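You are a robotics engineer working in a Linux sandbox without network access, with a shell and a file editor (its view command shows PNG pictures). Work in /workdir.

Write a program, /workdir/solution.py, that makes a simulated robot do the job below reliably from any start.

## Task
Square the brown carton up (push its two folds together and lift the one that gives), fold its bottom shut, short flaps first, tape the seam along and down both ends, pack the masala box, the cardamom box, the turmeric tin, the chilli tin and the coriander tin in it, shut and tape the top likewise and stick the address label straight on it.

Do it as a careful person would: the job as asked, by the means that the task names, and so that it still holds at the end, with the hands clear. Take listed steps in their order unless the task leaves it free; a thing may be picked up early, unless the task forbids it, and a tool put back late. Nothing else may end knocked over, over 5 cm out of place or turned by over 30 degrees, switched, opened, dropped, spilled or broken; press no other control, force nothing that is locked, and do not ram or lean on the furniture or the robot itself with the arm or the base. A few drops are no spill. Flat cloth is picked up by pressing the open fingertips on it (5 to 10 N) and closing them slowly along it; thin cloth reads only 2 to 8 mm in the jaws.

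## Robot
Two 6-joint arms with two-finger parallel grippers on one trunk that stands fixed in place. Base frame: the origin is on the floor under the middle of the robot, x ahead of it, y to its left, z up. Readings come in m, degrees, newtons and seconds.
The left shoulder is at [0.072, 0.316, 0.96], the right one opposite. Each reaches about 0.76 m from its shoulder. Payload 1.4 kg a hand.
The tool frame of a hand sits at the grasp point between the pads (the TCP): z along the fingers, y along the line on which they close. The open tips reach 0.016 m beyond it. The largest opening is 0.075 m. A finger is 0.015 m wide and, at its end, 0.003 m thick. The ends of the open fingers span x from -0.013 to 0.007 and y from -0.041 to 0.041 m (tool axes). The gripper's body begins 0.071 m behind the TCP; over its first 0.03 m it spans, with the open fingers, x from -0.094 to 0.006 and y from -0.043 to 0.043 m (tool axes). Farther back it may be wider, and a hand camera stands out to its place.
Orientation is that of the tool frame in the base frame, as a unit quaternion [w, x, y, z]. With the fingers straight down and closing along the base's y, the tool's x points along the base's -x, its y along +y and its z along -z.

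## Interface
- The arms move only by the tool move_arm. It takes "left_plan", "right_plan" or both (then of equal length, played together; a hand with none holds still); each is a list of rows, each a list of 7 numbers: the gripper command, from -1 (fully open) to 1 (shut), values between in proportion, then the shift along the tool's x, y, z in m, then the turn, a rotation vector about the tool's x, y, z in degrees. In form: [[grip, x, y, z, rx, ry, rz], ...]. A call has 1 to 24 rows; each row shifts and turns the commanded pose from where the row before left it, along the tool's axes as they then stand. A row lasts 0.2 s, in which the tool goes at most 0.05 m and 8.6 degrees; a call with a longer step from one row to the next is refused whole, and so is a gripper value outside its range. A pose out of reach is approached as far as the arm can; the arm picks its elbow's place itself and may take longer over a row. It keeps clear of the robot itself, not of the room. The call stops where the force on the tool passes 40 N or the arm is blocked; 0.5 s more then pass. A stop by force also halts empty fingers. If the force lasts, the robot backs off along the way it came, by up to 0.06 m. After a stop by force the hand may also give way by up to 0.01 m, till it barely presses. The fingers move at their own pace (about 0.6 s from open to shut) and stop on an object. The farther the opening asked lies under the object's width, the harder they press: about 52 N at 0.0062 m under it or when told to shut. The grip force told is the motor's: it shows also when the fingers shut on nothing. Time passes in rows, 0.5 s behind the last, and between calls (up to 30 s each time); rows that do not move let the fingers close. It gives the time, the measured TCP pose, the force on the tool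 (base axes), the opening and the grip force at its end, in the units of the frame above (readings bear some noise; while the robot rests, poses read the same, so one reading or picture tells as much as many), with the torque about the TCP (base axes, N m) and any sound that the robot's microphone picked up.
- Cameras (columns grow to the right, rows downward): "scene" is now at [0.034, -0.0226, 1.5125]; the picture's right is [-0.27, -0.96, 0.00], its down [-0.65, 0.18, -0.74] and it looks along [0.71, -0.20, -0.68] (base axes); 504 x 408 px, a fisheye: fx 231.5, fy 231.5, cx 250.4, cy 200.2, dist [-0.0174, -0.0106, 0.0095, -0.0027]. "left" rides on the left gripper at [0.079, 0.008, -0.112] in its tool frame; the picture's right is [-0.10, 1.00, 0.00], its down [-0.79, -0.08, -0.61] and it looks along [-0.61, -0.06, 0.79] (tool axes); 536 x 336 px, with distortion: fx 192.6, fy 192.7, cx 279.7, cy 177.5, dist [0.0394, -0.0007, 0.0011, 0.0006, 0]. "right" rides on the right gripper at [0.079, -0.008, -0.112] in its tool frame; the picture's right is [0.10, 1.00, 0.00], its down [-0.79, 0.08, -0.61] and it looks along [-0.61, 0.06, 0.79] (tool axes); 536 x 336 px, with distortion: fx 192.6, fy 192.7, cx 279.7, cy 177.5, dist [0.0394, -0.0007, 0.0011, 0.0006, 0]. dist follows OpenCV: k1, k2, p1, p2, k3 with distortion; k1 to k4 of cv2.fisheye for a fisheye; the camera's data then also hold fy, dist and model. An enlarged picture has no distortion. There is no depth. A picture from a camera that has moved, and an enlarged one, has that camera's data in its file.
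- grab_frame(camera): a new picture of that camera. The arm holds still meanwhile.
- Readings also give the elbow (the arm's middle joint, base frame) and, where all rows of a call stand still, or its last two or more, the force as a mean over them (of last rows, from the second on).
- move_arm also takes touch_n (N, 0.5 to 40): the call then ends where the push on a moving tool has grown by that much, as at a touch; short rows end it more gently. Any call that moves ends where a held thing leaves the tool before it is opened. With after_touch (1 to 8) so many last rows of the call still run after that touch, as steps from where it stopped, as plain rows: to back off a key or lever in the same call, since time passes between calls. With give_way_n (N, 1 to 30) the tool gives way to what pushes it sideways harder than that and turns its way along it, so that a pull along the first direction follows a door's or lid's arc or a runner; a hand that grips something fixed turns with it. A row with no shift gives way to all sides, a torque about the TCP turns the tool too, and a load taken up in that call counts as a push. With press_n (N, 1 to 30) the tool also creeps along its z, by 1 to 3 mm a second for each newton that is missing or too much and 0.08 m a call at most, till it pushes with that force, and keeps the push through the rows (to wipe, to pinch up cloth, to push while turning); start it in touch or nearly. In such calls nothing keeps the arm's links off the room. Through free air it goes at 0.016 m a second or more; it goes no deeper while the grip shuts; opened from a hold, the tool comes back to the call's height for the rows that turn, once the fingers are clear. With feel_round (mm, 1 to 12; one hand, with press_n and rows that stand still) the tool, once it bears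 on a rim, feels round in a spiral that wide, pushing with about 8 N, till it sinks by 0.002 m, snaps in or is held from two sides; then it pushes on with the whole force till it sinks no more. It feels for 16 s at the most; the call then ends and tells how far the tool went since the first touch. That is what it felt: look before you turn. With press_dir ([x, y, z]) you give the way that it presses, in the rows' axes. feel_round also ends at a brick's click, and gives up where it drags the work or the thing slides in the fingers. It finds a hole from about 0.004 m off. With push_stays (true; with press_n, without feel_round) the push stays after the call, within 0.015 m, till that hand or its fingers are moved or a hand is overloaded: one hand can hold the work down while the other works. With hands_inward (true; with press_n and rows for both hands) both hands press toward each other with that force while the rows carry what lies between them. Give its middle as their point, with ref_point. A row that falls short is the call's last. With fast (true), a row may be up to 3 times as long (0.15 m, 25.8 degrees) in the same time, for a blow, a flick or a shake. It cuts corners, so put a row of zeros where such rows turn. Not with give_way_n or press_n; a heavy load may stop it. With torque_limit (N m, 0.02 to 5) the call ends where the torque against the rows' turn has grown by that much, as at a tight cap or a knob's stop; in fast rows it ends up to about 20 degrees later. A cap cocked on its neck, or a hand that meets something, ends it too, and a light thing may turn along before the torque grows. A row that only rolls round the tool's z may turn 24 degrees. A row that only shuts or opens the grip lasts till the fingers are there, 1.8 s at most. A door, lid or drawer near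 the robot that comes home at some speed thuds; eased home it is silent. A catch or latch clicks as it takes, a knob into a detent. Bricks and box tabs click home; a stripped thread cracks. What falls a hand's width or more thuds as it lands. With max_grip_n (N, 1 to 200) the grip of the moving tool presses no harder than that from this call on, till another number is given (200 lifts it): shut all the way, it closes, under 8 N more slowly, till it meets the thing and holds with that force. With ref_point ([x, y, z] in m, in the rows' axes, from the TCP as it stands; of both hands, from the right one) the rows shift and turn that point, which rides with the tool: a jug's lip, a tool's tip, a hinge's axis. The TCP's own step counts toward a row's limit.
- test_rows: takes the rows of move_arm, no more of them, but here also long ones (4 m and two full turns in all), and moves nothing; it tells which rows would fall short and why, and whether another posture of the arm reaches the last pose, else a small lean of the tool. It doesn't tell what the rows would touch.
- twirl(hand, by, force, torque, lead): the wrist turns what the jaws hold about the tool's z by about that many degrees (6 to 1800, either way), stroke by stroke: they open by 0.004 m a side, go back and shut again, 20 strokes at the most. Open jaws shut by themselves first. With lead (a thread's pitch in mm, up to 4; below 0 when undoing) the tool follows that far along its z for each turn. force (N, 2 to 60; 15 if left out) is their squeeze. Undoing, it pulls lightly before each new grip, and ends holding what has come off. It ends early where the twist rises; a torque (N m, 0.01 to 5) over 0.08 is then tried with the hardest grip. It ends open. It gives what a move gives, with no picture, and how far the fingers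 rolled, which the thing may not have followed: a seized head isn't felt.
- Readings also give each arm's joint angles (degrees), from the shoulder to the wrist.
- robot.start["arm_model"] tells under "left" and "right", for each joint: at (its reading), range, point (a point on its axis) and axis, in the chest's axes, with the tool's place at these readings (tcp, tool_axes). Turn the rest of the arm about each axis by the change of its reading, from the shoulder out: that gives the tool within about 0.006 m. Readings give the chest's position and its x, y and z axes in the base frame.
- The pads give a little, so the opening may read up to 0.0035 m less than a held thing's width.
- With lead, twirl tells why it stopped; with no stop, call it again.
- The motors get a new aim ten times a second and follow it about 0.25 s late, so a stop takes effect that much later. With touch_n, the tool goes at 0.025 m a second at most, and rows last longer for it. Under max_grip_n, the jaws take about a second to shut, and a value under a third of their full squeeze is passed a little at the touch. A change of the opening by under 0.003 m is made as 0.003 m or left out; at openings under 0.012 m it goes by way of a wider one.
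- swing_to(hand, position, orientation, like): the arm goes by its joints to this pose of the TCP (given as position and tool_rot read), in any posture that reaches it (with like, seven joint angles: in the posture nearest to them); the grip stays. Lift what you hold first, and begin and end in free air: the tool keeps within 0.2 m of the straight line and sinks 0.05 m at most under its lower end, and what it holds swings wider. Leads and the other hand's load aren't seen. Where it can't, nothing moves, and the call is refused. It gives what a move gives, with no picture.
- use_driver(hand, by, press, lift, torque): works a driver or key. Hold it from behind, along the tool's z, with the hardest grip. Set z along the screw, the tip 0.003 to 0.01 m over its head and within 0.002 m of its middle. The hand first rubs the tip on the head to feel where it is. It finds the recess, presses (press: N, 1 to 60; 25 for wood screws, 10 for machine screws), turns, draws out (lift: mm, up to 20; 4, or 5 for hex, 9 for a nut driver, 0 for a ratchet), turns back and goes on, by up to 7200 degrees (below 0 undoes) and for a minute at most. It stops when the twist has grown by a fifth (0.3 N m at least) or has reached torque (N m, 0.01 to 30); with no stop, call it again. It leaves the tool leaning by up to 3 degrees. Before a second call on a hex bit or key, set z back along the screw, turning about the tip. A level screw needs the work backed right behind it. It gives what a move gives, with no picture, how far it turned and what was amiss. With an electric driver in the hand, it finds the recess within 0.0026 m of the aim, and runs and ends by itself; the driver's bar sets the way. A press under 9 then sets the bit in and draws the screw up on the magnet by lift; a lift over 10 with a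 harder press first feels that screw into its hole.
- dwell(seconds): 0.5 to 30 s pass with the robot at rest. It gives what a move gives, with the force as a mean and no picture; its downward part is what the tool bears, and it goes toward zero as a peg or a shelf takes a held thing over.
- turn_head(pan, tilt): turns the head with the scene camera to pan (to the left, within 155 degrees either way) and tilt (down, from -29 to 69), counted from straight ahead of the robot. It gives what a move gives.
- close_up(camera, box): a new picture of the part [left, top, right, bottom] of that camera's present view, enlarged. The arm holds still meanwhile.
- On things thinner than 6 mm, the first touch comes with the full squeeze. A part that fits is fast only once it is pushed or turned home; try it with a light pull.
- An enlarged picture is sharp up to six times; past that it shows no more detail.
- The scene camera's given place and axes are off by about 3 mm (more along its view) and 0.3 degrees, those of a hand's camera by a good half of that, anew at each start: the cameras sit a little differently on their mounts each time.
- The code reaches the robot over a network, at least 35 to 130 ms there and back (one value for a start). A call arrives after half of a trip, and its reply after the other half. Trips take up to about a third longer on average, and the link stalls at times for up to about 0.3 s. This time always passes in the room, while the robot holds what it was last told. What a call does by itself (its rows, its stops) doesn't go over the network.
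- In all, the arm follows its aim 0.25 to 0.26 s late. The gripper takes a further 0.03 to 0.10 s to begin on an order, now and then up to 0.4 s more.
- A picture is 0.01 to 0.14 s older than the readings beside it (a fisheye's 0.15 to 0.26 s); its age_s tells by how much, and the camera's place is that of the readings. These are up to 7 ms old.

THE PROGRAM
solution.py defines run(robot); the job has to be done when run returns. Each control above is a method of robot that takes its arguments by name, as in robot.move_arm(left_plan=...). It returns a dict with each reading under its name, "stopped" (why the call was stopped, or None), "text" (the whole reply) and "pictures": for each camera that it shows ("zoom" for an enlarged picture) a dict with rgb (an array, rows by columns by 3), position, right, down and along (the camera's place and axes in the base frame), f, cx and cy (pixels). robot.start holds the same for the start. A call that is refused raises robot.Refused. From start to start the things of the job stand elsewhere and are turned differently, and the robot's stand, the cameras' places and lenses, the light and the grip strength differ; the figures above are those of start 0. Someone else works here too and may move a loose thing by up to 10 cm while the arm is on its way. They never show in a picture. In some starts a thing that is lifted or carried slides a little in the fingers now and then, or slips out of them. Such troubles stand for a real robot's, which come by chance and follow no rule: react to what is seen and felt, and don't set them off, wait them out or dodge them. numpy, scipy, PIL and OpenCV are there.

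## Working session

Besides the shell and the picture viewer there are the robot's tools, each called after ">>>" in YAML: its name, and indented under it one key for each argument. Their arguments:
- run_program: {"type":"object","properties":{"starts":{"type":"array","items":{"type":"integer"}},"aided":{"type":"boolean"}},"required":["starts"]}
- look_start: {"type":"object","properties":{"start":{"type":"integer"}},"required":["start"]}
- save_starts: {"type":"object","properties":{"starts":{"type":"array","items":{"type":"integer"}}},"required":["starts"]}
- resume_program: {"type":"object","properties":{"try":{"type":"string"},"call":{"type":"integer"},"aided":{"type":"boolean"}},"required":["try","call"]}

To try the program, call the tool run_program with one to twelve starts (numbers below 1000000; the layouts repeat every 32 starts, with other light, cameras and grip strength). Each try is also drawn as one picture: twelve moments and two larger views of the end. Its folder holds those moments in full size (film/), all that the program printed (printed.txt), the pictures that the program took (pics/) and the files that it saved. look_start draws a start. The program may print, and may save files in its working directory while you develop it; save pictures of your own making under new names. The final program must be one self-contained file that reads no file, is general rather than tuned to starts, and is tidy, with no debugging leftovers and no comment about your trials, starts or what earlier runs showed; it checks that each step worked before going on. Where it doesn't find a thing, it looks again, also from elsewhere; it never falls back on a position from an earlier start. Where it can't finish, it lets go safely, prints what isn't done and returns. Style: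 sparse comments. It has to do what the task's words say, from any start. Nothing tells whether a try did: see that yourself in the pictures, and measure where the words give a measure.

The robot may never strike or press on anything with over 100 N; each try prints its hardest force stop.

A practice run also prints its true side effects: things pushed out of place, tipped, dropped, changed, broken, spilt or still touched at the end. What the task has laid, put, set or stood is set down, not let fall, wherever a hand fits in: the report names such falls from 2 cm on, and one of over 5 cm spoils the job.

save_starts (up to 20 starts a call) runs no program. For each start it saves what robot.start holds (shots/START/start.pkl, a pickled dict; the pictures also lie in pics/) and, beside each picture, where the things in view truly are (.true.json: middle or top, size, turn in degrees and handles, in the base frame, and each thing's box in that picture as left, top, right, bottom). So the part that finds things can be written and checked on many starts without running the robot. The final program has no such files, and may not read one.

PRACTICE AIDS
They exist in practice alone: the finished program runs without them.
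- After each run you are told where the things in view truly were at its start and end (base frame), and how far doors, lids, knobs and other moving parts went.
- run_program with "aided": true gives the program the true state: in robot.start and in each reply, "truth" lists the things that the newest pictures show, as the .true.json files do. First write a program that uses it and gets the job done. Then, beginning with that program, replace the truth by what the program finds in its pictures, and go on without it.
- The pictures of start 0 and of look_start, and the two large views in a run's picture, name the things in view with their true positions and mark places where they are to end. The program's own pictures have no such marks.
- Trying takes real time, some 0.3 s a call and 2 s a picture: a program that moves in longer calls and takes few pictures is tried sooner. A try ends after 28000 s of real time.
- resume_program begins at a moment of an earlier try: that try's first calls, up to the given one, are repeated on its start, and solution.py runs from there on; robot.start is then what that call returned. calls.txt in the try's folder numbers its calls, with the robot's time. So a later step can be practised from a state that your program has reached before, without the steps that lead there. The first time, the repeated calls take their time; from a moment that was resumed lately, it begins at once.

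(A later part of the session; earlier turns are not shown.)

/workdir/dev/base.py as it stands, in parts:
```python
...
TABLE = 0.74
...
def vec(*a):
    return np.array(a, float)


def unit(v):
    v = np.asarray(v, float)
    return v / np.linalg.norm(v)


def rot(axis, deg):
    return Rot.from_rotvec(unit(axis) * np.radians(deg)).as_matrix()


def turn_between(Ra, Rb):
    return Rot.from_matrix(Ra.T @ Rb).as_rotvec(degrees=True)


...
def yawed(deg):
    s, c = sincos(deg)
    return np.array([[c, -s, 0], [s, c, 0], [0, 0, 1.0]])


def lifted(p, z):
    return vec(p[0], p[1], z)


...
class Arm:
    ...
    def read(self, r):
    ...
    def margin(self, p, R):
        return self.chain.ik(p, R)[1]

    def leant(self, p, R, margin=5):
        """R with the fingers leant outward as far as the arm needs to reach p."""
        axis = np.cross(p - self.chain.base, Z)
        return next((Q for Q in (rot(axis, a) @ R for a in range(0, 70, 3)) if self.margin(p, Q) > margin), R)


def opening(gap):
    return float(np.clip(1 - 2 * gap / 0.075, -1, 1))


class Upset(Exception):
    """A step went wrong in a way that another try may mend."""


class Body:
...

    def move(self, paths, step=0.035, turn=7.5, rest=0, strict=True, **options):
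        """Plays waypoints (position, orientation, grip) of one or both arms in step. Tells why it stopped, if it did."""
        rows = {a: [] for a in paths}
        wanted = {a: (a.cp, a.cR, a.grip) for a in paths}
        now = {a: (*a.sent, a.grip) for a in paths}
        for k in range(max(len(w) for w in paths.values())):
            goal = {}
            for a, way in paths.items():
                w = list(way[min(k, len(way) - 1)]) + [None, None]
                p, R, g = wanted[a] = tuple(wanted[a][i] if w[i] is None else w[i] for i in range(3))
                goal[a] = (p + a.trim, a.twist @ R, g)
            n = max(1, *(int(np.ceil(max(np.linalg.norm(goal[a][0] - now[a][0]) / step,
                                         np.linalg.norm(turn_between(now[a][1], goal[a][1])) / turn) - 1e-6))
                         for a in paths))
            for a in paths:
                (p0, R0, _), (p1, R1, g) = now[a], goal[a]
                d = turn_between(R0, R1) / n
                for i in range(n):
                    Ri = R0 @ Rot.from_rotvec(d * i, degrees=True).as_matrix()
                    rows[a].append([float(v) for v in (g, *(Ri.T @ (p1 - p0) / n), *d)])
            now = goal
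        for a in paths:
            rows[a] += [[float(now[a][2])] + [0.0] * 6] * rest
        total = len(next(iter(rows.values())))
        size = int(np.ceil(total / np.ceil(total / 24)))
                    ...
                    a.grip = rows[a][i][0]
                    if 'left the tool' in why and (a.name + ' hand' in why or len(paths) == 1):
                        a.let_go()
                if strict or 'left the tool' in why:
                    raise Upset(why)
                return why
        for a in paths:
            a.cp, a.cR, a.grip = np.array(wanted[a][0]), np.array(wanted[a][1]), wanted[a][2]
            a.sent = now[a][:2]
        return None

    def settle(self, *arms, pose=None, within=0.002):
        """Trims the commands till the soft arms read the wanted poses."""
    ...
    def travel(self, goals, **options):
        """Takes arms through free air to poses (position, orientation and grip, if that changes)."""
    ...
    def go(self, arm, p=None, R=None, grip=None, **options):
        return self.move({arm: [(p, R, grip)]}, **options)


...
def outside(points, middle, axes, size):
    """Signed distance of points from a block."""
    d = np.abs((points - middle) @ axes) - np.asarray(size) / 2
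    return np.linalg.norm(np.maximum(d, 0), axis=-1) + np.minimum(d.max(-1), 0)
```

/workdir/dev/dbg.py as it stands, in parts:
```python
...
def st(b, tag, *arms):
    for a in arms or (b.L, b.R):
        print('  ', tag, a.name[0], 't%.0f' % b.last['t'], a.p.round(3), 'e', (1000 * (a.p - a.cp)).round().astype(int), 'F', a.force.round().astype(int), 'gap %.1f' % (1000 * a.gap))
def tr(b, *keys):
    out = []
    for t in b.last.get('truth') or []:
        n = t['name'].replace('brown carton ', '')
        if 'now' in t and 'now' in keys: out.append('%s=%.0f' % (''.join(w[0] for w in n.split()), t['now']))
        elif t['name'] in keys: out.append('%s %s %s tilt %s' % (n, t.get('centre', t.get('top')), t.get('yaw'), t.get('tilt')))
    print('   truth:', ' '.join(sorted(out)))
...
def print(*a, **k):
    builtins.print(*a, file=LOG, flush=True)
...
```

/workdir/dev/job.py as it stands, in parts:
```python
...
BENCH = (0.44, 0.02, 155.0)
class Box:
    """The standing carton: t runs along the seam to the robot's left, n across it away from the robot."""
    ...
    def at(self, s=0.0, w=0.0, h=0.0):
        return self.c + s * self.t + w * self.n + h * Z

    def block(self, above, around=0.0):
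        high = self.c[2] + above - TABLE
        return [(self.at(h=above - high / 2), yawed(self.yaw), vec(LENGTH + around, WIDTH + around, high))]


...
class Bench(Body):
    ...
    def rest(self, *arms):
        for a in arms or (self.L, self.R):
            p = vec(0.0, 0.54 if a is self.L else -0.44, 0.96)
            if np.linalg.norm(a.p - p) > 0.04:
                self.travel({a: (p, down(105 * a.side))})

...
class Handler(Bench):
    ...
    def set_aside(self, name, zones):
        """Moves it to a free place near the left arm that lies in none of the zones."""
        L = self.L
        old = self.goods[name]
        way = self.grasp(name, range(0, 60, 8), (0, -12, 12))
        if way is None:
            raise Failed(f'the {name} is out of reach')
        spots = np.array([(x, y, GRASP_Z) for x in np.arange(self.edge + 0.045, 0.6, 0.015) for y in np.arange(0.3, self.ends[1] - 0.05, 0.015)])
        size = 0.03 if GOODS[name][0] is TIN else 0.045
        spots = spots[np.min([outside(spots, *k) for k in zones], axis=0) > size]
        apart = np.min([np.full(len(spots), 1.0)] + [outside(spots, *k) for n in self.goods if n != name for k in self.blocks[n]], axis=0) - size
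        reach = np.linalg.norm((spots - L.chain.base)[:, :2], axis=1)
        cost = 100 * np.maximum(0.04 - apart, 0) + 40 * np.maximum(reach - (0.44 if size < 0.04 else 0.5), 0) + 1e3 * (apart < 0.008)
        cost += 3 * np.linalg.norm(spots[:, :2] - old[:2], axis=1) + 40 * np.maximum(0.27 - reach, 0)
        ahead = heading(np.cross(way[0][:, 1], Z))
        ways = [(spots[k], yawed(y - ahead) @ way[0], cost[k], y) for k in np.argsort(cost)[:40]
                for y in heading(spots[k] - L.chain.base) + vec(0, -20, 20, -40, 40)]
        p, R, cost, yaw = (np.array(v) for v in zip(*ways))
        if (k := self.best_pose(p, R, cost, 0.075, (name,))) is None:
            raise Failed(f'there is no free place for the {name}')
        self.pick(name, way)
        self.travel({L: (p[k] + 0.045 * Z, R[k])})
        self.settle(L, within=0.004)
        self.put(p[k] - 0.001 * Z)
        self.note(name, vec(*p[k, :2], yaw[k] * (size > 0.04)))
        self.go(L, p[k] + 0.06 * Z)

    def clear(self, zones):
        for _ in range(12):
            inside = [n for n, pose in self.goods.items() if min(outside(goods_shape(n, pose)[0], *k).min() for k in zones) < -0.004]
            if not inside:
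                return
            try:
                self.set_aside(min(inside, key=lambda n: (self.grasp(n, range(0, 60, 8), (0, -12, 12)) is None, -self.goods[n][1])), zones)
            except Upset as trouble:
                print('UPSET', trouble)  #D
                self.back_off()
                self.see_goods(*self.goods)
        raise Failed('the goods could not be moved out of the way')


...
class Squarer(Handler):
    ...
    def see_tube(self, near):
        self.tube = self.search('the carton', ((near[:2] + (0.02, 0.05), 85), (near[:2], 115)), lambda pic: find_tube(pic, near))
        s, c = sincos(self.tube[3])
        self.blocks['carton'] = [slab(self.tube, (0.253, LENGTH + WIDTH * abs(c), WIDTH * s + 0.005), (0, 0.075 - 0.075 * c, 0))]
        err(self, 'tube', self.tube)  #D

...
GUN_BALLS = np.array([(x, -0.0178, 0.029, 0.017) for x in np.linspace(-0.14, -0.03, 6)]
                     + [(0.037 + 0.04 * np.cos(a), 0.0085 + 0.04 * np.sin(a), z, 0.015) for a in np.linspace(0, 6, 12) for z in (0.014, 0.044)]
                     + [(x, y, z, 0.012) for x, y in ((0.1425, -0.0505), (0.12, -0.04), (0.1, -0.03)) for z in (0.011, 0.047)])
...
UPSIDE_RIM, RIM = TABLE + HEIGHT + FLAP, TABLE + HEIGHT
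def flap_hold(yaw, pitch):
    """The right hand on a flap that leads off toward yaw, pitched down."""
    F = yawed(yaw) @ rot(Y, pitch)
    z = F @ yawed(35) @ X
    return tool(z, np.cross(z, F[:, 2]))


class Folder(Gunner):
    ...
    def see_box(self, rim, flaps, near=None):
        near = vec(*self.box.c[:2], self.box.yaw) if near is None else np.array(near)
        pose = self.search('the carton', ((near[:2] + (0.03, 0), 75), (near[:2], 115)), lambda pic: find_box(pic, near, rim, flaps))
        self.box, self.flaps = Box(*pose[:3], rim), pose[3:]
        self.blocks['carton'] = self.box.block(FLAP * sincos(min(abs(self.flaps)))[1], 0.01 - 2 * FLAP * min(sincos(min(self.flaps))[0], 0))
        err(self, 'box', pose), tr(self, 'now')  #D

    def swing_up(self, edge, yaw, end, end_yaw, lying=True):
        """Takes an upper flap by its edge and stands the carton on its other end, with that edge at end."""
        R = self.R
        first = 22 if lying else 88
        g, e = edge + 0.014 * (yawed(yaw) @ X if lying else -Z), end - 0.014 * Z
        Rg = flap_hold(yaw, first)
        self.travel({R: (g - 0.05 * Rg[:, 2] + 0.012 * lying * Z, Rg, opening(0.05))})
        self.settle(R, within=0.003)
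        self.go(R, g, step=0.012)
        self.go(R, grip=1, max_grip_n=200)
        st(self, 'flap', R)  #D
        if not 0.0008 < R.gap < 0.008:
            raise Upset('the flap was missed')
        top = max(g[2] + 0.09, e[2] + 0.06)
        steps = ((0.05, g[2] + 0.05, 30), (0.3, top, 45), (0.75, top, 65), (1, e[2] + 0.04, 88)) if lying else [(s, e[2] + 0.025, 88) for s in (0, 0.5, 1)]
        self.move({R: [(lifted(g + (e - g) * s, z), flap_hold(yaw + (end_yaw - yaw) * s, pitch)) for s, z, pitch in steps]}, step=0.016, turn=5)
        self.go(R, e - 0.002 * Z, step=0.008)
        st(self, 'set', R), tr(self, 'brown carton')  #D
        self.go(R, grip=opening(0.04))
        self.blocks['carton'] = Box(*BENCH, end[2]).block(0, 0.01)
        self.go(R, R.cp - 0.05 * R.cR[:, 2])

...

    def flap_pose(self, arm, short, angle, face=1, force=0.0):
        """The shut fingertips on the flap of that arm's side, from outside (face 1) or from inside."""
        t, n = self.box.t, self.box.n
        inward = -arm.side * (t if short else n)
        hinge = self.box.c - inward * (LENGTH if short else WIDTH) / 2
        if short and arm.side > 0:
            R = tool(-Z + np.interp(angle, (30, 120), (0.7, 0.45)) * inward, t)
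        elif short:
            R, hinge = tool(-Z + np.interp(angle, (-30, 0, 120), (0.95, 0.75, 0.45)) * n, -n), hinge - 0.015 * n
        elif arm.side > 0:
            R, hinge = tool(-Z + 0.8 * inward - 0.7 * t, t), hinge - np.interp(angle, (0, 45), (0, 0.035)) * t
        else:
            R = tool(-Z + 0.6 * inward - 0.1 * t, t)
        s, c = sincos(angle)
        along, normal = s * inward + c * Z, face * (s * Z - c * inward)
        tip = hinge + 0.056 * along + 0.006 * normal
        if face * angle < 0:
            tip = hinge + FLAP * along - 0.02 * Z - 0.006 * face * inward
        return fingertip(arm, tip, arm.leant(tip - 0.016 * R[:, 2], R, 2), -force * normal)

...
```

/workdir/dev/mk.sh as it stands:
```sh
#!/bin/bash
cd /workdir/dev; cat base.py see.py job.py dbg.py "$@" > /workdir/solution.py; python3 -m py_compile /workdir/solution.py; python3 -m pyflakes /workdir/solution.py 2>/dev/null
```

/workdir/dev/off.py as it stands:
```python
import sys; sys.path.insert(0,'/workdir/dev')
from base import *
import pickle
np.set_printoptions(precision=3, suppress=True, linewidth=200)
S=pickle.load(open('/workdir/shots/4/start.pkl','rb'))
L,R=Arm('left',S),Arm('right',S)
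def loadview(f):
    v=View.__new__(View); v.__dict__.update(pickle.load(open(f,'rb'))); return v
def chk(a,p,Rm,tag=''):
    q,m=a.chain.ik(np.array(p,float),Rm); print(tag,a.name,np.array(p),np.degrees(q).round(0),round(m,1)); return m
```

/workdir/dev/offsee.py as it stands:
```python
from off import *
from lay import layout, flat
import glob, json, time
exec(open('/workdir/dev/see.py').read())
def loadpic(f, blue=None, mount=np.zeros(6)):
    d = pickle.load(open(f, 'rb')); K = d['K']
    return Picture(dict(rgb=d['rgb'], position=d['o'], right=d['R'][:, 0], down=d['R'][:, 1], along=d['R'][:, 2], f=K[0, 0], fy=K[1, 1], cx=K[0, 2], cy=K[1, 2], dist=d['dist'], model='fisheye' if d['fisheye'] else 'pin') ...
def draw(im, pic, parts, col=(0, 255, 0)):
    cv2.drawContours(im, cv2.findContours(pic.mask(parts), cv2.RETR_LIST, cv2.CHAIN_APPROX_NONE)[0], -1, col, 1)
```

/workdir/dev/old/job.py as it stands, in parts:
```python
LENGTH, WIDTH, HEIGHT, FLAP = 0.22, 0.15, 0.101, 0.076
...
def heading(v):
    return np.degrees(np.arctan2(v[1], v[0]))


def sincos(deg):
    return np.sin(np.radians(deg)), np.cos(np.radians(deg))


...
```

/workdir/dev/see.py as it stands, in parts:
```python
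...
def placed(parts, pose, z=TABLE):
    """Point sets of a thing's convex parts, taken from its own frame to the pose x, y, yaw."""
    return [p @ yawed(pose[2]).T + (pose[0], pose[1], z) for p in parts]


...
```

```bash
cd /workdir/dev; cat > offjob.py <<'E'
from offsee import *
exec(open('/workdir/dev/job.py').read())
E
cat > t27.py <<'E'
from offjob import *
import itertools
def way(edge, yaw, end, end_yaw, steps):
    g, e = edge + 0.014 * yawed(yaw) @ X, end - 0.014 * Z
    K = np.array([(0, 0, g[2], 22)] + steps + [(1, 1, e[2], 88)])
    K = np.vstack([np.linspace(a, b, 5) for a, b in zip(K, K[1:])])
    return [(lifted(g + (e - g) * s, z), yaw + (end_yaw - yaw) * u, p) for s, u, z, p in K]
pts = np.array([(x, y, z) for x in np.linspace(-0.014, 0.239, 6) for y in np.linspace(-0.12, 0.1, 7) for z in (-0.15, -0.075, 0)])
goal = Box(*BENCH, UPSIDE_RIM)
for steps in ([(0.05,0.05,0.95,30),(0.3,0.3,1.04,45),(0.75,0.75,1.04,65),(1,1,1.02,88)],
              [(0.1,0.05,0.93,24),(0.55,0.25,0.99,32),(0.8,0.5,1.03,48),(1,0.8,1.04,68),(1,1,1.01,88)],
              [(0.1,0.0,0.93,24),(0.6,0.2,0.99,32),(0.8,0.45,1.035,48),(0.9,0.75,1.045,68),(1,1,1.015,88)],
              [(0.2,0.0,0.93,24),(0.7,0.15,0.99,32),(0.9,0.4,1.035,48),(1,0.75,1.045,68),(1,1,1.015,88)],
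              [(0.2,0.1,0.93,24),(0.7,0.35,0.99,32),(0.9,0.65,1.035,48),(1,0.9,1.045,68),(1,1,1.015,88)]):
  print(steps)
  for x, y in ((0.39, 0.0), (0.39, 0.15), (0.41, 0.16)):
    W = way(vec(x - 0.1265, y + 0.07, 0.893), 0, goal.at(-0.01, -WIDTH / 2, FLAP), heading(-goal.n), steps)
    m = [R.margin(p, flap_hold(a, t)) for p, a, t in W]
    out = []
    for gun in ((0.3, -0.21, -40), (0.36, -0.2, -40)):
        balls = placed([GUN_BALLS[:, :3]], gun)[0]
        d = []
        for p, a, t in W:
            t = min([t] + [k for k in range(0, 60) if p[2] - 0.239 * sincos(k)[0] - 0.15 * sincos(k)[1] < TABLE][:1])
            F = yawed(a) @ rot(Y, t)
            d.append((outside(balls, p + F @ vec(0.1125, -0.01, -0.075), F, (0.253, 0.22, 0.15)) - GUN_BALLS[:, 3]).min())
        out.append((round(min(d), 3), int(np.argmin(d))))
    print('  ', x, y, np.round(m[::5] + [m[-1]]), round(min(m), 1), out)
E
python3 t27.py
```

```text
[(0.05, 0.05, 0.95, 30), (0.3, 0.3, 1.04, 45), (0.75, 0.75, 1.04, 65), (1, 1, 1.02, 88)]
   0.39 0.0 [34. 44. 32. -1. 10. 21.] -1.0 [(np.float64(-0.029), 24), (np.float64(-0.048), 24)]
   0.39 0.15 [ 36.  32.  13. -17.  10.  21.] -16.8 [(np.float64(-0.029), 24), (np.float64(-0.048), 24)]
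   0.41 0.16 [ 34.  30.  10. -16.  10.  21.] -16.2 [(np.float64(-0.029), 24), (np.float64(-0.048), 24)]
[(0.1, 0.05, 0.93, 24), (0.55, 0.25, 0.99, 32), (0.8, 0.5, 1.03, 48), (1, 0.8, 1.04, 68), (1, 1, 1.01, 88)]
   0.39 0.0 [34. 38. 41. 27.  1. 13. 21.] 1.4 [(np.float64(-0.029), 29), (np.float64(-0.048), 29)]
   0.39 0.15 [36. 36. 37. 22.  1. 13. 21.] 1.4 [(np.float64(-0.029), 29), (np.float64(-0.048), 29)]
   0.41 0.16 [34. 34. 36. 21.  1. 13. 21.] 1.4 [(np.float64(-0.029), 29), (np.float64(-0.048), 29)]
[(0.1, 0.0, 0.93, 24), (0.6, 0.2, 0.99, 32), (0.8, 0.45, 1.035, 48), (0.9, 0.75, 1.045, 68), (1, 1, 1.015, 88)]
   0.39 0.0 [34. 35. 47. 29.  6. 12. 21.] 5.1 [(np.float64(-0.029), 29), (np.float64(-0.048), 28)]
   0.39 0.15 [36. 39. 41. 25.  1. 12. 21.] 1.1 [(np.float64(-0.029), 29), (np.float64(-0.048), 28)]
   0.41 0.16 [34. 37. 40. 24.  1. 12. 21.] 0.6 [(np.float64(-0.029), 29), (np.float64(-0.048), 28)]
[(0.2, 0.0, 0.93, 24), (0.7, 0.15, 0.99, 32), (0.9, 0.4, 1.035, 48), (1, 0.75, 1.045, 68), (1, 1, 1.015, 88)]
   0.39 0.0 [34. 33. 46. 33.  8. 12. 21.] 6.8 [(np.float64(-0.029), 29), (np.float64(-0.048), 28)]
   0.39 0.15 [36. 42. 46. 31.  8. 12. 21.] 6.8 [(np.float64(-0.029), 29), (np.float64(-0.048), 28)]
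   0.41 0.16 [34. 41. 45. 31.  8. 12. 21.] 6.8 [(np.float64(-0.029), 29), (np.float64(-0.048), 28)]
[(0.2, 0.1, 0.93, 24), (0.7, 0.35, 0.99, 32), (0.9, 0.65, 1.035, 48), (1, 0.9, 1.045, 68), (1, 1, 1.015, 88)]
   0.39 0.0 [ 34.  40.  35.  10. -22.  12.  21.] -21.8 [(np.float64(-0.029), 29), (np.float64(-0.048), 28)]
   0.39 0.15 [ 36.  38.  33.   5. -22.  12.  21.] -21.8 [(np.float64(-0.029), 29), (np.float64(-0.048), 28)]
   0.41 0.16 [ 34.  36.  33.   5. -22.  12.  21.] -21.8 [(np.float64(-0.029), 29), (np.float64(-0.048), 28)]
```

```bash
cd /workdir/dev; sed -i 's/t = min(\[t\] + /t = t if t > 55 else min([t] + /; s/round(min(d), 3), int/float(round(min(d), 3)), int/' t27.py; python3 t27.py | tail -12
```

```text
[(0.1, 0.0, 0.93, 24), (0.6, 0.2, 0.99, 32), (0.8, 0.45, 1.035, 48), (0.9, 0.75, 1.045, 68), (1, 1, 1.015, 88)]
   0.39 0.0 [34. 35. 47. 29.  6. 12. 21.] 5.1 [(0.006, 13), (-0.019, 12)]
   0.39 0.15 [36. 39. 41. 25.  1. 12. 21.] 1.1 [(0.031, 14), (0.019, 13)]
   0.41 0.16 [34. 37. 40. 24.  1. 12. 21.] 0.6 [(0.033, 16), (0.019, 13)]
[(0.2, 0.0, 0.93, 24), (0.7, 0.15, 0.99, 32), (0.9, 0.4, 1.035, 48), (1, 0.75, 1.045, 68), (1, 1, 1.015, 88)]
   0.39 0.0 [34. 33. 46. 33.  8. 12. 21.] 6.8 [(0.006, 14), (-0.022, 13)]
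   0.39 0.15 [36. 42. 46. 31.  8. 12. 21.] 6.8 [(0.015, 16), (-0.006, 13)]
   0.41 0.16 [34. 41. 45. 31.  8. 12. 21.] 6.8 [(0.016, 16), (-0.003, 13)]
[(0.2, 0.1, 0.93, 24), (0.7, 0.35, 0.99, 32), (0.9, 0.65, 1.035, 48), (1, 0.9, 1.045, 68), (1, 1, 1.015, 88)]
   0.39 0.0 [ 34.  40.  35.  10. -22.  12.  21.] -21.8 [(-0.012, 12), (-0.027, 9)]
   0.39 0.15 [ 36.  38.  33.   5. -22.  12.  21.] -21.8 [(0.011, 12), (-0.001, 11)]
   0.41 0.16 [ 34.  36.  33.   5. -22.  12.  21.] -21.8 [(0.013, 13), (-0.002, 11)]
```

```bash
cd /workdir/dev; cat > t27.py <<'E'
from offjob import *
def way(edge, yaw, end, end_yaw, steps, mid):
    g, e = edge + 0.014 * yawed(yaw) @ X, end - 0.014 * Z
    K = np.array([(*g, yaw, 22)] + [(*lifted(g + (mid - g) * s, z), yaw + (-25 - yaw) * s, p) for s, z, p in steps] + [(*lifted(e, e[2] + 0.025), end_yaw, 88), (*e, end_yaw, 88)])
    K = np.vstack([np.linspace(a, b, 5) for a, b in zip(K, K[1:])])
    return [(k[:3], k[3], k[4]) for k in K]
goal = Box(*BENCH, UPSIDE_RIM)
for mid in (vec(0.46, 0.0, 0), vec(0.44, 0.0, 0), vec(0.44, 0.02, 0)):
 for steps in ([(0.1,0.94,24),(0.35,0.995,32),(0.6,1.03,48),(0.85,1.035,68),(1,1.005,88)],):
  print(mid, steps)
  for x, y in ((0.39, 0.0), (0.39, 0.15), (0.41, 0.16)):
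    W = way(vec(x - 0.1265, y + 0.07, 0.893), 0, goal.at(-0.01, -WIDTH / 2, FLAP), heading(-goal.n), steps, mid)
    m = [R.margin(p, flap_hold(a, t)) for p, a, t in W]
    out = []
    for gun in ((0.3, -0.21, -40), (0.36, -0.2, -40)):
        balls = placed([GUN_BALLS[:, :3]], gun)[0]
        d = []
        for p, a, t in W:
            t = t if t > 55 else min([t] + [k for k in range(0, 60) if p[2] - 0.239 * sincos(k)[0] - 0.15 * sincos(k)[1] < TABLE][:1])
            F = yawed(a) @ rot(Y, t)
            d.append((outside(balls, p + F @ vec(0.1125, -0.01, -0.075), F, (0.253, 0.22, 0.15)) - GUN_BALLS[:, 3]).min())
        out.append((float(round(min(d), 3)), int(np.argmin(d))))
    print('  ', x, y, np.round(m[::5] + [m[-1]]), round(min(m), 1), out)
E
python3 t27.py
```

```text
[0.46 0.   0.  ] [(0.1, 0.94, 24), (0.35, 0.995, 32), (0.6, 1.03, 48), (0.85, 1.035, 68), (1, 1.005, 88)]
   0.39 0.0 [34. 38. 48. 37. 25. 17. 15. 21.] 14.6 [(0.077, 26), (0.051, 22)]
   0.39 0.15 [36. 37. 36. 30. 22. 17. 15. 21.] 14.6 [(0.077, 26), (0.053, 24)]
   0.41 0.16 [34. 35. 34. 29. 22. 17. 15. 21.] 14.6 [(0.077, 26), (0.053, 24)]
[0.44 0.   0.  ] [(0.1, 0.94, 24), (0.35, 0.995, 32), (0.6, 1.03, 48), (0.85, 1.035, 68), (1, 1.005, 88)]
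   0.39 0.0 [34. 38. 48. 38. 27. 21. 15. 21.] 14.6 [(0.074, 26), (0.045, 22)]
   0.39 0.15 [36. 37. 36. 31. 24. 21. 15. 21.] 14.6 [(0.074, 26), (0.05, 24)]
   0.41 0.16 [34. 35. 34. 30. 24. 21. 15. 21.] 14.6 [(0.074, 26), (0.05, 24)]
[0.44 0.02 0.  ] [(0.1, 0.94, 24), (0.35, 0.995, 32), (0.6, 1.03, 48), (0.85, 1.035, 68), (1, 1.005, 88)]
   0.39 0.0 [34. 39. 47. 36. 25. 18. 15. 21.] 14.6 [(0.086, 4), (0.056, 2)]
   0.39 0.15 [36. 36. 35. 29. 22. 18. 15. 21.] 14.6 [(0.089, 26), (0.07, 23)]
   0.41 0.16 [34. 34. 33. 28. 22. 18. 15. 21.] 14.6 [(0.089, 26), (0.07, 24)]
```

```bash
cd /workdir/dev; python3 - <<'E'
import re
s = open('base.py').read()
old = s[s.index("    def move(self, paths"):s.index("        for a in paths:\n            rows[a] += [[float")]
new = '''    def move(self, paths, step=0.035, turn=7.5, rest=0, strict=True, **options):
        """Plays waypoints (position, orientation, grip) of one or both arms in step. Tells why it stopped, if it did."""
        wanted, ways = {}, []
        for a, way in paths.items():
            wanted[a] = (a.cp, a.cR, a.grip)
            ways.append([(*a.sent, a.grip)])
            for k in range(max(len(w) for w in paths.values())):
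                p, R, g = (old if new is None else new for old, new in zip(wanted[a], (*way[min(k, len(way) - 1)], None, None)))
                wanted[a] = (p, a.leant(p, R, 0), g)
                ways[-1].append((p + a.trim, a.twist @ wanted[a][1], g))
        ways = [[way[0]] + [(p, a.leant(p, R, 0), g) for p, R, g in way[1:]] for a, way in zip(paths, subdivided(ways, step, turn))]
        ways = dict(zip(paths, subdivided(ways, 0.049, 8.5)))
        rows = {a: [[float(v) for v in (g, *(R0.T @ (p - p0)), *turn_between(R0, R))] for (p0, R0, _), (p, R, g) in zip(way, way[1:])]
                + [[float(way[-1][2])] + [0.0] * 6] * rest for a, way in ways.items()}
'''
s = s.replace(old, new)
s = s.replace('''        for a in paths:
            rows[a] += [[float(now[a][2])] + [0.0] * 6] * rest
''', '')
s = s.replace("a.sent = now[a][:2]", "a.sent = ways[a][-1][:2]")
s = s.replace('''class Upset(Exception):''', '''def subdivided(ways, step, turn):
    """Ways of equal length, filled in so that no row of any of them shifts or turns too far."""
    full = [[way[0]] for way in ways]
    for k in range(1, len(ways[0])):
        legs = [(way[k][0] - way[k - 1][0], turn_between(way[k - 1][1], way[k][1])) for way in ways]
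        n = max(1, *(int(np.ceil(max(np.linalg.norm(d) / step, np.linalg.norm(r) / turn) - 1e-6)) for d, r in legs))
        for rows, way, (d, r) in zip(full, ways, legs):
            (p, R, _), grip = way[k - 1], way[k][2]
            rows += [(p + d * s, R @ Rot.from_rotvec(r * s, degrees=True).as_matrix(), grip) for s in np.arange(1, n + 1) / n]
    return full


class Upset(Exception):''')
s = s.replace('''        axis = np.cross(p - self.chain.base, Z)
        return next((Q for Q in (rot(axis, a) @ R for a in range(0, 70, 3)) if self.margin(p, Q) > margin), R)''',
'''        leans = Rot.from_rotvec(np.arange(0, 60, 1.5)[:, None] * unit(np.cross(p - self.chain.base, Z)), degrees=True).as_matrix() @ R
        return leans[np.argmax(self.margin(p, leans) > margin)]''')
open('base.py', 'w').write(s)

s = open('job.py').read()
old = s[s.index("    def swing_up("):s.index("    def flap_pose(")]
new = '''    def take_flap(self, edge, yaw, pitch):
        R, hold = self.R, flap_hold(yaw, pitch)
        g = edge + 0.014 * (yawed(yaw) @ X if pitch < 45 else -Z)
        self.travel({R: (g - 0.055 * hold[:, 2] + 0.008 * (pitch < 45) * Z, hold, opening(0.05))})
        self.settle(R, within=0.003)
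        self.go(R, g, step=0.012)
        self.go(R, grip=1, max_grip_n=200)
        st(self, 'flap', R)  #D
        if not 0.0008 < R.gap < 0.008:
            raise Upset('the flap was missed')
        return g

    def stand_up(self, edge, yaw, end):
        """Takes the lying carton by the edge of its upper flap and raises it till it hangs over end."""
        g = self.take_flap(edge, yaw, 22)
        top = max(g[2] + 0.07, end[2] + 0.04)
        steps = ((0.1, g[2] + 0.035, 24), (0.35, (g[2] + 2 * top) / 3, 32), (0.6, top, 48), (0.85, top, 68), (1, end[2] + 0.012, 88))
        self.move({self.R: [(lifted(g + (end - g) * s, z), flap_hold(yaw + (-25 - yaw) * s, pitch)) for s, z, pitch in steps]}, step=0.016, turn=5)

    def set_down(self, edge, yaw):
        """Sets the hanging carton down with the held flap's edge there, facing yaw."""
        R, hold = self.R, flap_hold(yaw, 88)
        self.go(R, edge + 0.012 * Z, hold, step=0.016, turn=6)
        self.settle(R, within=0.004)
        self.go(R, edge - 0.016 * Z, step=0.008)
        st(self, 'set', R), tr(self, 'now', 'brown carton')  #D
        self.go(R, grip=opening(0.04))
        self.blocks['carton'] = Box(*BENCH, edge[2]).block(0, 0.01)
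        self.go(R, R.cp - 0.05 * hold[:, 2])
        self.rest()

    def stand_tube(self):
        self.rest()
        self.see_tube(self.tube)
        s, c = sincos(self.tube[3])
        edge = vec(*self.tube[:2], TABLE + 0.002) + yawed(self.tube[2]) @ vec(-HEIGHT / 2 - FLAP, 0.085 - WIDTH * c, WIDTH * s)
        goal = Box(*BENCH, UPSIDE_RIM)
        self.stand_up(edge, self.tube[2], vec(0.44, 0.01, UPSIDE_RIM + FLAP))
        self.set_down(goal.at(-0.01, -WIDTH / 2, FLAP), heading(-goal.n))
        self.see_box(UPSIDE_RIM, (0, 0, 0, 0), BENCH)

'''
s = s.replace(old, new)
s = s.replace("for k in zones) < -0.004]", "for k in zones) < -0.004]").replace("spots = spots[np.min([outside(spots, *k) for k in zones], axis=0) > size]", "spots = spots[np.min([outside(spots, *k) for k in zones], axis=0) > size + 0.012]")
open('job.py', 'w').write(s)
E
./mk.sh e1.py; cat e1.py
```

```text
def run(robot):
    stages(Folder(robot), ['survey', 'square', 'park_gun', 'stand_tube', 'shut_flaps'])
```

>>> run_program:
  starts: [34,41,53]
  aided: true

```text
start 34: the program ran to its end; ended at 405 s after 170 calls; force stops 0; side effects: none; picture: runs/068_start34/film.png
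truly, at the start (base frame, m): masala box middle [0.378, 0.426, 0.758], turned -6.0 degrees; brown carton inside top [0.456, 0.168, 0.818], turned -120.0 degrees; cardamom box middle [0.659, 0.379, 0.758], turned -106.0 degrees; turmeric tin middle [0.619, 0.585, 0.76], turned 94.0 degrees; chilli tin middle [0.512, 0.554, 0.76], turned -97.0 degrees; coriander tin middle [0.548, 0.383, 0.76], turned 50.0 degrees; address label middle [0.397, -0.371, 0.815], turned -89.0 degrees; label feeder middle [0.423, -0.37, 0.777], turned -89.0 degrees; red tape gun middle [0.488, -0.181, 0.769], turned 2.0 degrees; brown carton right top flap middle [0.477, -0.057, 0.744], turned to -0.0 degrees (shut 90.0, open 0.0); brown carton right wall middle [0.403, -0.016, 0.744], turned to 2.0 degrees (shut 90.0, open 0.0); brown carton back top flap middle [0.498, -0.029, 0.751], turned to 0.0 degrees (shut 90.0, open 0.0); brown carton right bottom flap middle [0.33, 0.027, 0.744], turned to -0.0 degrees (shut 90.0, open 0.0); brown carton back wall middle [0.421, 0.015, 0.751], turned to 178.0 degrees (shut 90.0, open 0.0)
truly, at the end (base frame, m): brown carton middle [0.382, 0.225, 0.742], turned -91.0 degrees; masala box middle [0.411, 0.552, 0.758], turned 16.0 degrees; brown carton inside top [0.337, 0.226, 0.818], turned -91.0 degrees; cardamom box middle [0.659, 0.379, 0.758], turned -106.0 degrees; turmeric tin middle [0.619, 0.585, 0.76], turned 94.0 degrees; chilli tin middle [0.512, 0.554, 0.76], turned -97.0 degrees; coriander tin middle [0.329, 0.618, 0.76], turned 165.0 degrees; address label middle [0.397, -0.371, 0.815], turned -89.0 degrees; brown carton left bottom flap middle [0.298, 0.265, 0.766], turned to 0.2 degrees (shut 90.0, open 0.0)
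truly, parts that move: brown carton right top flap turns from 90 (shut) to 0 (open) degrees: -0 at the start, -0 to -0 on the way, 0 at the end; brown carton right wall turns from 90 (shut) to 0 (open) degrees: 2 at the start, 2 to 78 on the way, 16 at the end; brown carton back top flap turns from 90 (shut) to 0 (open) degrees: 0 at the start, 0 to 0 on the way, 0 at the end; brown carton right bottom flap turns from 90 (shut) to 0 (open) degrees: -0 at the start, -0 to -0 on the way, 0 at the end; brown carton back wall turns from 90 (shut) to 0 (open) degrees: 178 at the start, 102 to 178 on the way, 164 at the end; brown carton left bottom flap turns from 90 (shut) to 0 (open) degrees: 0 at the start, 0 to 0.4 on the way, 0.2 at the end; brown carton front bottom flap turns from 90 (shut) to 0 (open) degrees: 0 at the start, -0.1 to 0.1 on the way, 0.1 at the end; brown carton left wall turns from 90 (shut) to 0 (open) degrees: 2 at the start, 2 to 78 on the way, 16 at the end
FAILED square the carton does not stay square

start 41: the program ran to its end; ended at 334 s after 156 calls; force stops 0; side effects: none; picture: runs/068_start41/film.png
truly, at the start (base frame, m): brown carton middle [0.349, 0.067, 0.742], turned -60.0 degrees; masala box middle [0.557, 0.134, 0.758], turned -92.0 degrees; brown carton inside top [0.31, 0.045, 0.818], turned -60.0 degrees; cardamom box middle [0.511, 0.26, 0.758], turned 78.0 degrees; turmeric tin middle [0.226, 0.338, 0.76], turned 32.0 degrees; chilli tin middle [0.391, 0.3, 0.76], turned 45.0 degrees; coriander tin middle [0.252, 0.466, 0.76], turned -110.0 degrees; address label middle [0.325, -0.476, 0.815], turned -81.0 degrees; brown carton front bottom flap middle [0.272, 0.023, 0.742], turned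 to 0.0 degrees (shut 90.0, open 0.0); brown carton left bottom flap middle [0.258, 0.056, 0.748], turned to 0.0 degrees (shut 90.0, open 0.0); brown carton back bottom flap middle [0.345, -0.107, 0.751], turned to 0.0 degrees (shut 90.0, open 0.0); brown carton left wall middle [0.332, 0.098, 0.748], turned to 2.0 degrees (shut 90.0, open 0.0); brown carton back wall middle [0.423, -0.063, 0.751], turned to 178.0 degrees (shut 90.0, open 0.0); brown carton left top flap middle [0.405, 0.14, 0.748], turned to 0.0 degrees (shut 90.0, open 0.0); brown carton front top flap middle [0.426, 0.111, 0.742], turned to 0.0 degrees (shut 90.0, open 0.0); brown carton back top flap middle [0.5, -0.019, 0.751], turned to 0.0 degrees (shut 90.0, open 0.0)
truly, at the end (base frame, m): brown carton middle [0.572, 0.122, 0.866], turned 135.0 degrees; masala box middle [0.461, 0.534, 0.758], turned -149.0 degrees; brown carton inside top [0.517, 0.068, 0.911], turned 135.0 degrees; cardamom box middle [0.506, 0.43, 0.758], turned 17.0 degrees; turmeric tin middle [0.226, 0.338, 0.76], turned 32.0 degrees; chilli tin middle [0.386, 0.416, 0.76], turned 64.0 degrees; coriander tin middle [0.252, 0.466, 0.76], turned -110.0 degrees; address label middle [0.325, -0.476, 0.815], turned -81.0 degrees; label feeder middle [0.351, -0.472, 0.777], turned -81.0 degrees; red tape gun middle [0.304, -0.217, 0.769], turned -42.0 degrees
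truly, parts that move: brown carton front bottom flap turns from 90 (shut) to 0 (open) degrees: 0 at the start, -25.3 to 0.5 on the way, -9.6 at the end; brown carton left bottom flap turns from 90 (shut) to 0 (open) degrees: 0 at the start, -0.1 to 8.7 on the way, -0.1 at the end; brown carton back bottom flap turns from 90 (shut) to 0 (open) degrees: 0 at the start, -16.3 to 2.3 on the way, -4.4 at the end; brown carton left wall turns from 90 (shut) to 0 (open) degrees: 2 at the start, 2 to 135 on the way, 63.5 at the end; brown carton back wall turns from 90 (shut) to 0 (open) degrees: 178 at the start, 45 to 178 on the way, 116.5 at the end; brown carton left top flap turns from 90 (shut) to 0 (open) degrees: 0 at the start, -0.6 to 0.2 on the way, 0.2 at the end; brown carton front top flap turns from 90 (shut) to 0 (open) degrees: 0 at the start, 0 to 1.2 on the way, 0.2 at the end; brown carton back top flap turns from 90 (shut) to 0 (open) degrees: 0 at the start, 0 to 0.5 on the way, 0.5 at the end

start 53: the program ran to its end; ended at 365 s after 164 calls; force stops 0; side effects: none; picture: runs/068_start53/film.png
truly, at the start (base frame, m): brown carton middle [0.375, 0.081, 0.742], turned -13.0 degrees; masala box middle [0.499, 0.587, 0.758], turned 155.0 degrees; brown carton inside top [0.365, 0.037, 0.818], turned -13.0 degrees; cardamom box middle [0.339, 0.391, 0.758], turned 91.0 degrees; turmeric tin middle [0.5, 0.338, 0.76], turned -35.0 degrees; chilli tin middle [0.597, 0.399, 0.76], turned -106.0 degrees; coriander tin middle [0.247, 0.606, 0.76], turned -8.0 degrees; address label middle [0.324, -0.373, 0.815], turned -89.0 degrees; label feeder middle [0.35, -0.372, 0.777], turned -89.0 degrees; red tape gun middle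 [0.388, -0.181, 0.769], turned 2.0 degrees; brown carton left top flap middle [0.36, 0.172, 0.748], turned to 0.0 degrees (shut 90.0, open 0.0); brown carton front top flap middle [0.395, 0.167, 0.742], turned to 0.0 degrees (shut 90.0, open 0.0); brown carton left wall middle [0.34, 0.089, 0.748], turned to 2.0 degrees (shut 90.0, open 0.0); brown carton front bottom flap middle [0.355, -0.006, 0.742], turned to 0.0 degrees (shut 90.0, open 0.0); brown carton left bottom flap middle [0.321, 0.006, 0.748], turned to 0.0 degrees (shut 90.0, open 0.0); brown carton back bottom flap middle [0.501, -0.039, 0.751], turned to 0.0 degrees (shut 90.0, open 0.0)
truly, at the end (base frame, m): brown carton middle [0.533, 0.036, 0.866], turned -154.0 degrees; masala box middle [0.499, 0.587, 0.758], turned 155.0 degrees; brown carton inside top [0.566, -0.033, 0.911], turned -154.0 degrees; cardamom box middle [0.285, 0.472, 0.758], turned 42.0 degrees; turmeric tin middle [0.419, 0.521, 0.76], turned -8.0 degrees; chilli tin middle [0.597, 0.399, 0.76], turned -106.0 degrees; coriander tin middle [0.247, 0.606, 0.76], turned -8.0 degrees; address label middle [0.324, -0.373, 0.815], turned -89.0 degrees; brown carton front bottom flap middle [0.533, 0.036, 0.955], turned to -0.5 degrees (shut 90.0, open 0.0); brown carton back bottom flap middle [0.473, -0.104, 0.955], turned to -0.3 degrees (shut 90.0, open 0.0); brown carton right bottom flap middle [0.403, -0.081, 0.951], turned to 1.4 degrees (shut 90.0, open 0.0); brown carton left bottom flap middle [0.603, 0.013, 0.951], turned to 1.3 degrees (shut 90.0, open 0.0); brown carton left wall middle [0.604, 0.013, 0.866], turned to 40.2 degrees (shut 90.0, open 0.0); brown carton back wall middle [0.473, -0.104, 0.866], turned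 to 139.8 degrees (shut 90.0, open 0.0); brown carton front top flap middle [0.533, 0.036, 0.778], turned to -0.5 degrees (shut 90.0, open 0.0); brown carton right wall middle [0.402, -0.081, 0.866], turned to 40.2 degrees (shut 90.0, open 0.0)
truly, parts that move: brown carton left top flap turns from 90 (shut) to 0 (open) degrees: 0 at the start, 0 to 0.4 on the way, 0.3 at the end; brown carton front top flap turns from 90 (shut) to 0 (open) degrees: 0 at the start, -0.5 to 1.4 on the way, -0.5 at the end; brown carton left wall turns from 90 (shut) to 0 (open) degrees: 2 at the start, 2 to 103.8 on the way, 40.2 at the end; brown carton front bottom flap turns from 90 (shut) to 0 (open) degrees: 0 at the start, -2.6 to 0.7 on the way, -0.5 at the end; brown carton left bottom flap turns from 90 (shut) to 0 (open) degrees: 0 at the start, 0 to 2.9 on the way, 1.3 at the end; brown carton back bottom flap turns from 90 (shut) to 0 (open) degrees: 0 at the start, -14.1 to 6 on the way, -0.3 at the end; brown carton right bottom flap turns from 90 (shut) to 0 (open) degrees: -0 at the start, -0.1 to 2.6 on the way, 1.4 at the end; brown carton back top flap turns from 90 (shut) to 0 (open) degrees: 0 at the start, -1.9 to 0 on the way, -1.9 at the end
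FAILED shut_flaps right hand out of reach, approached as far as the arm can
```

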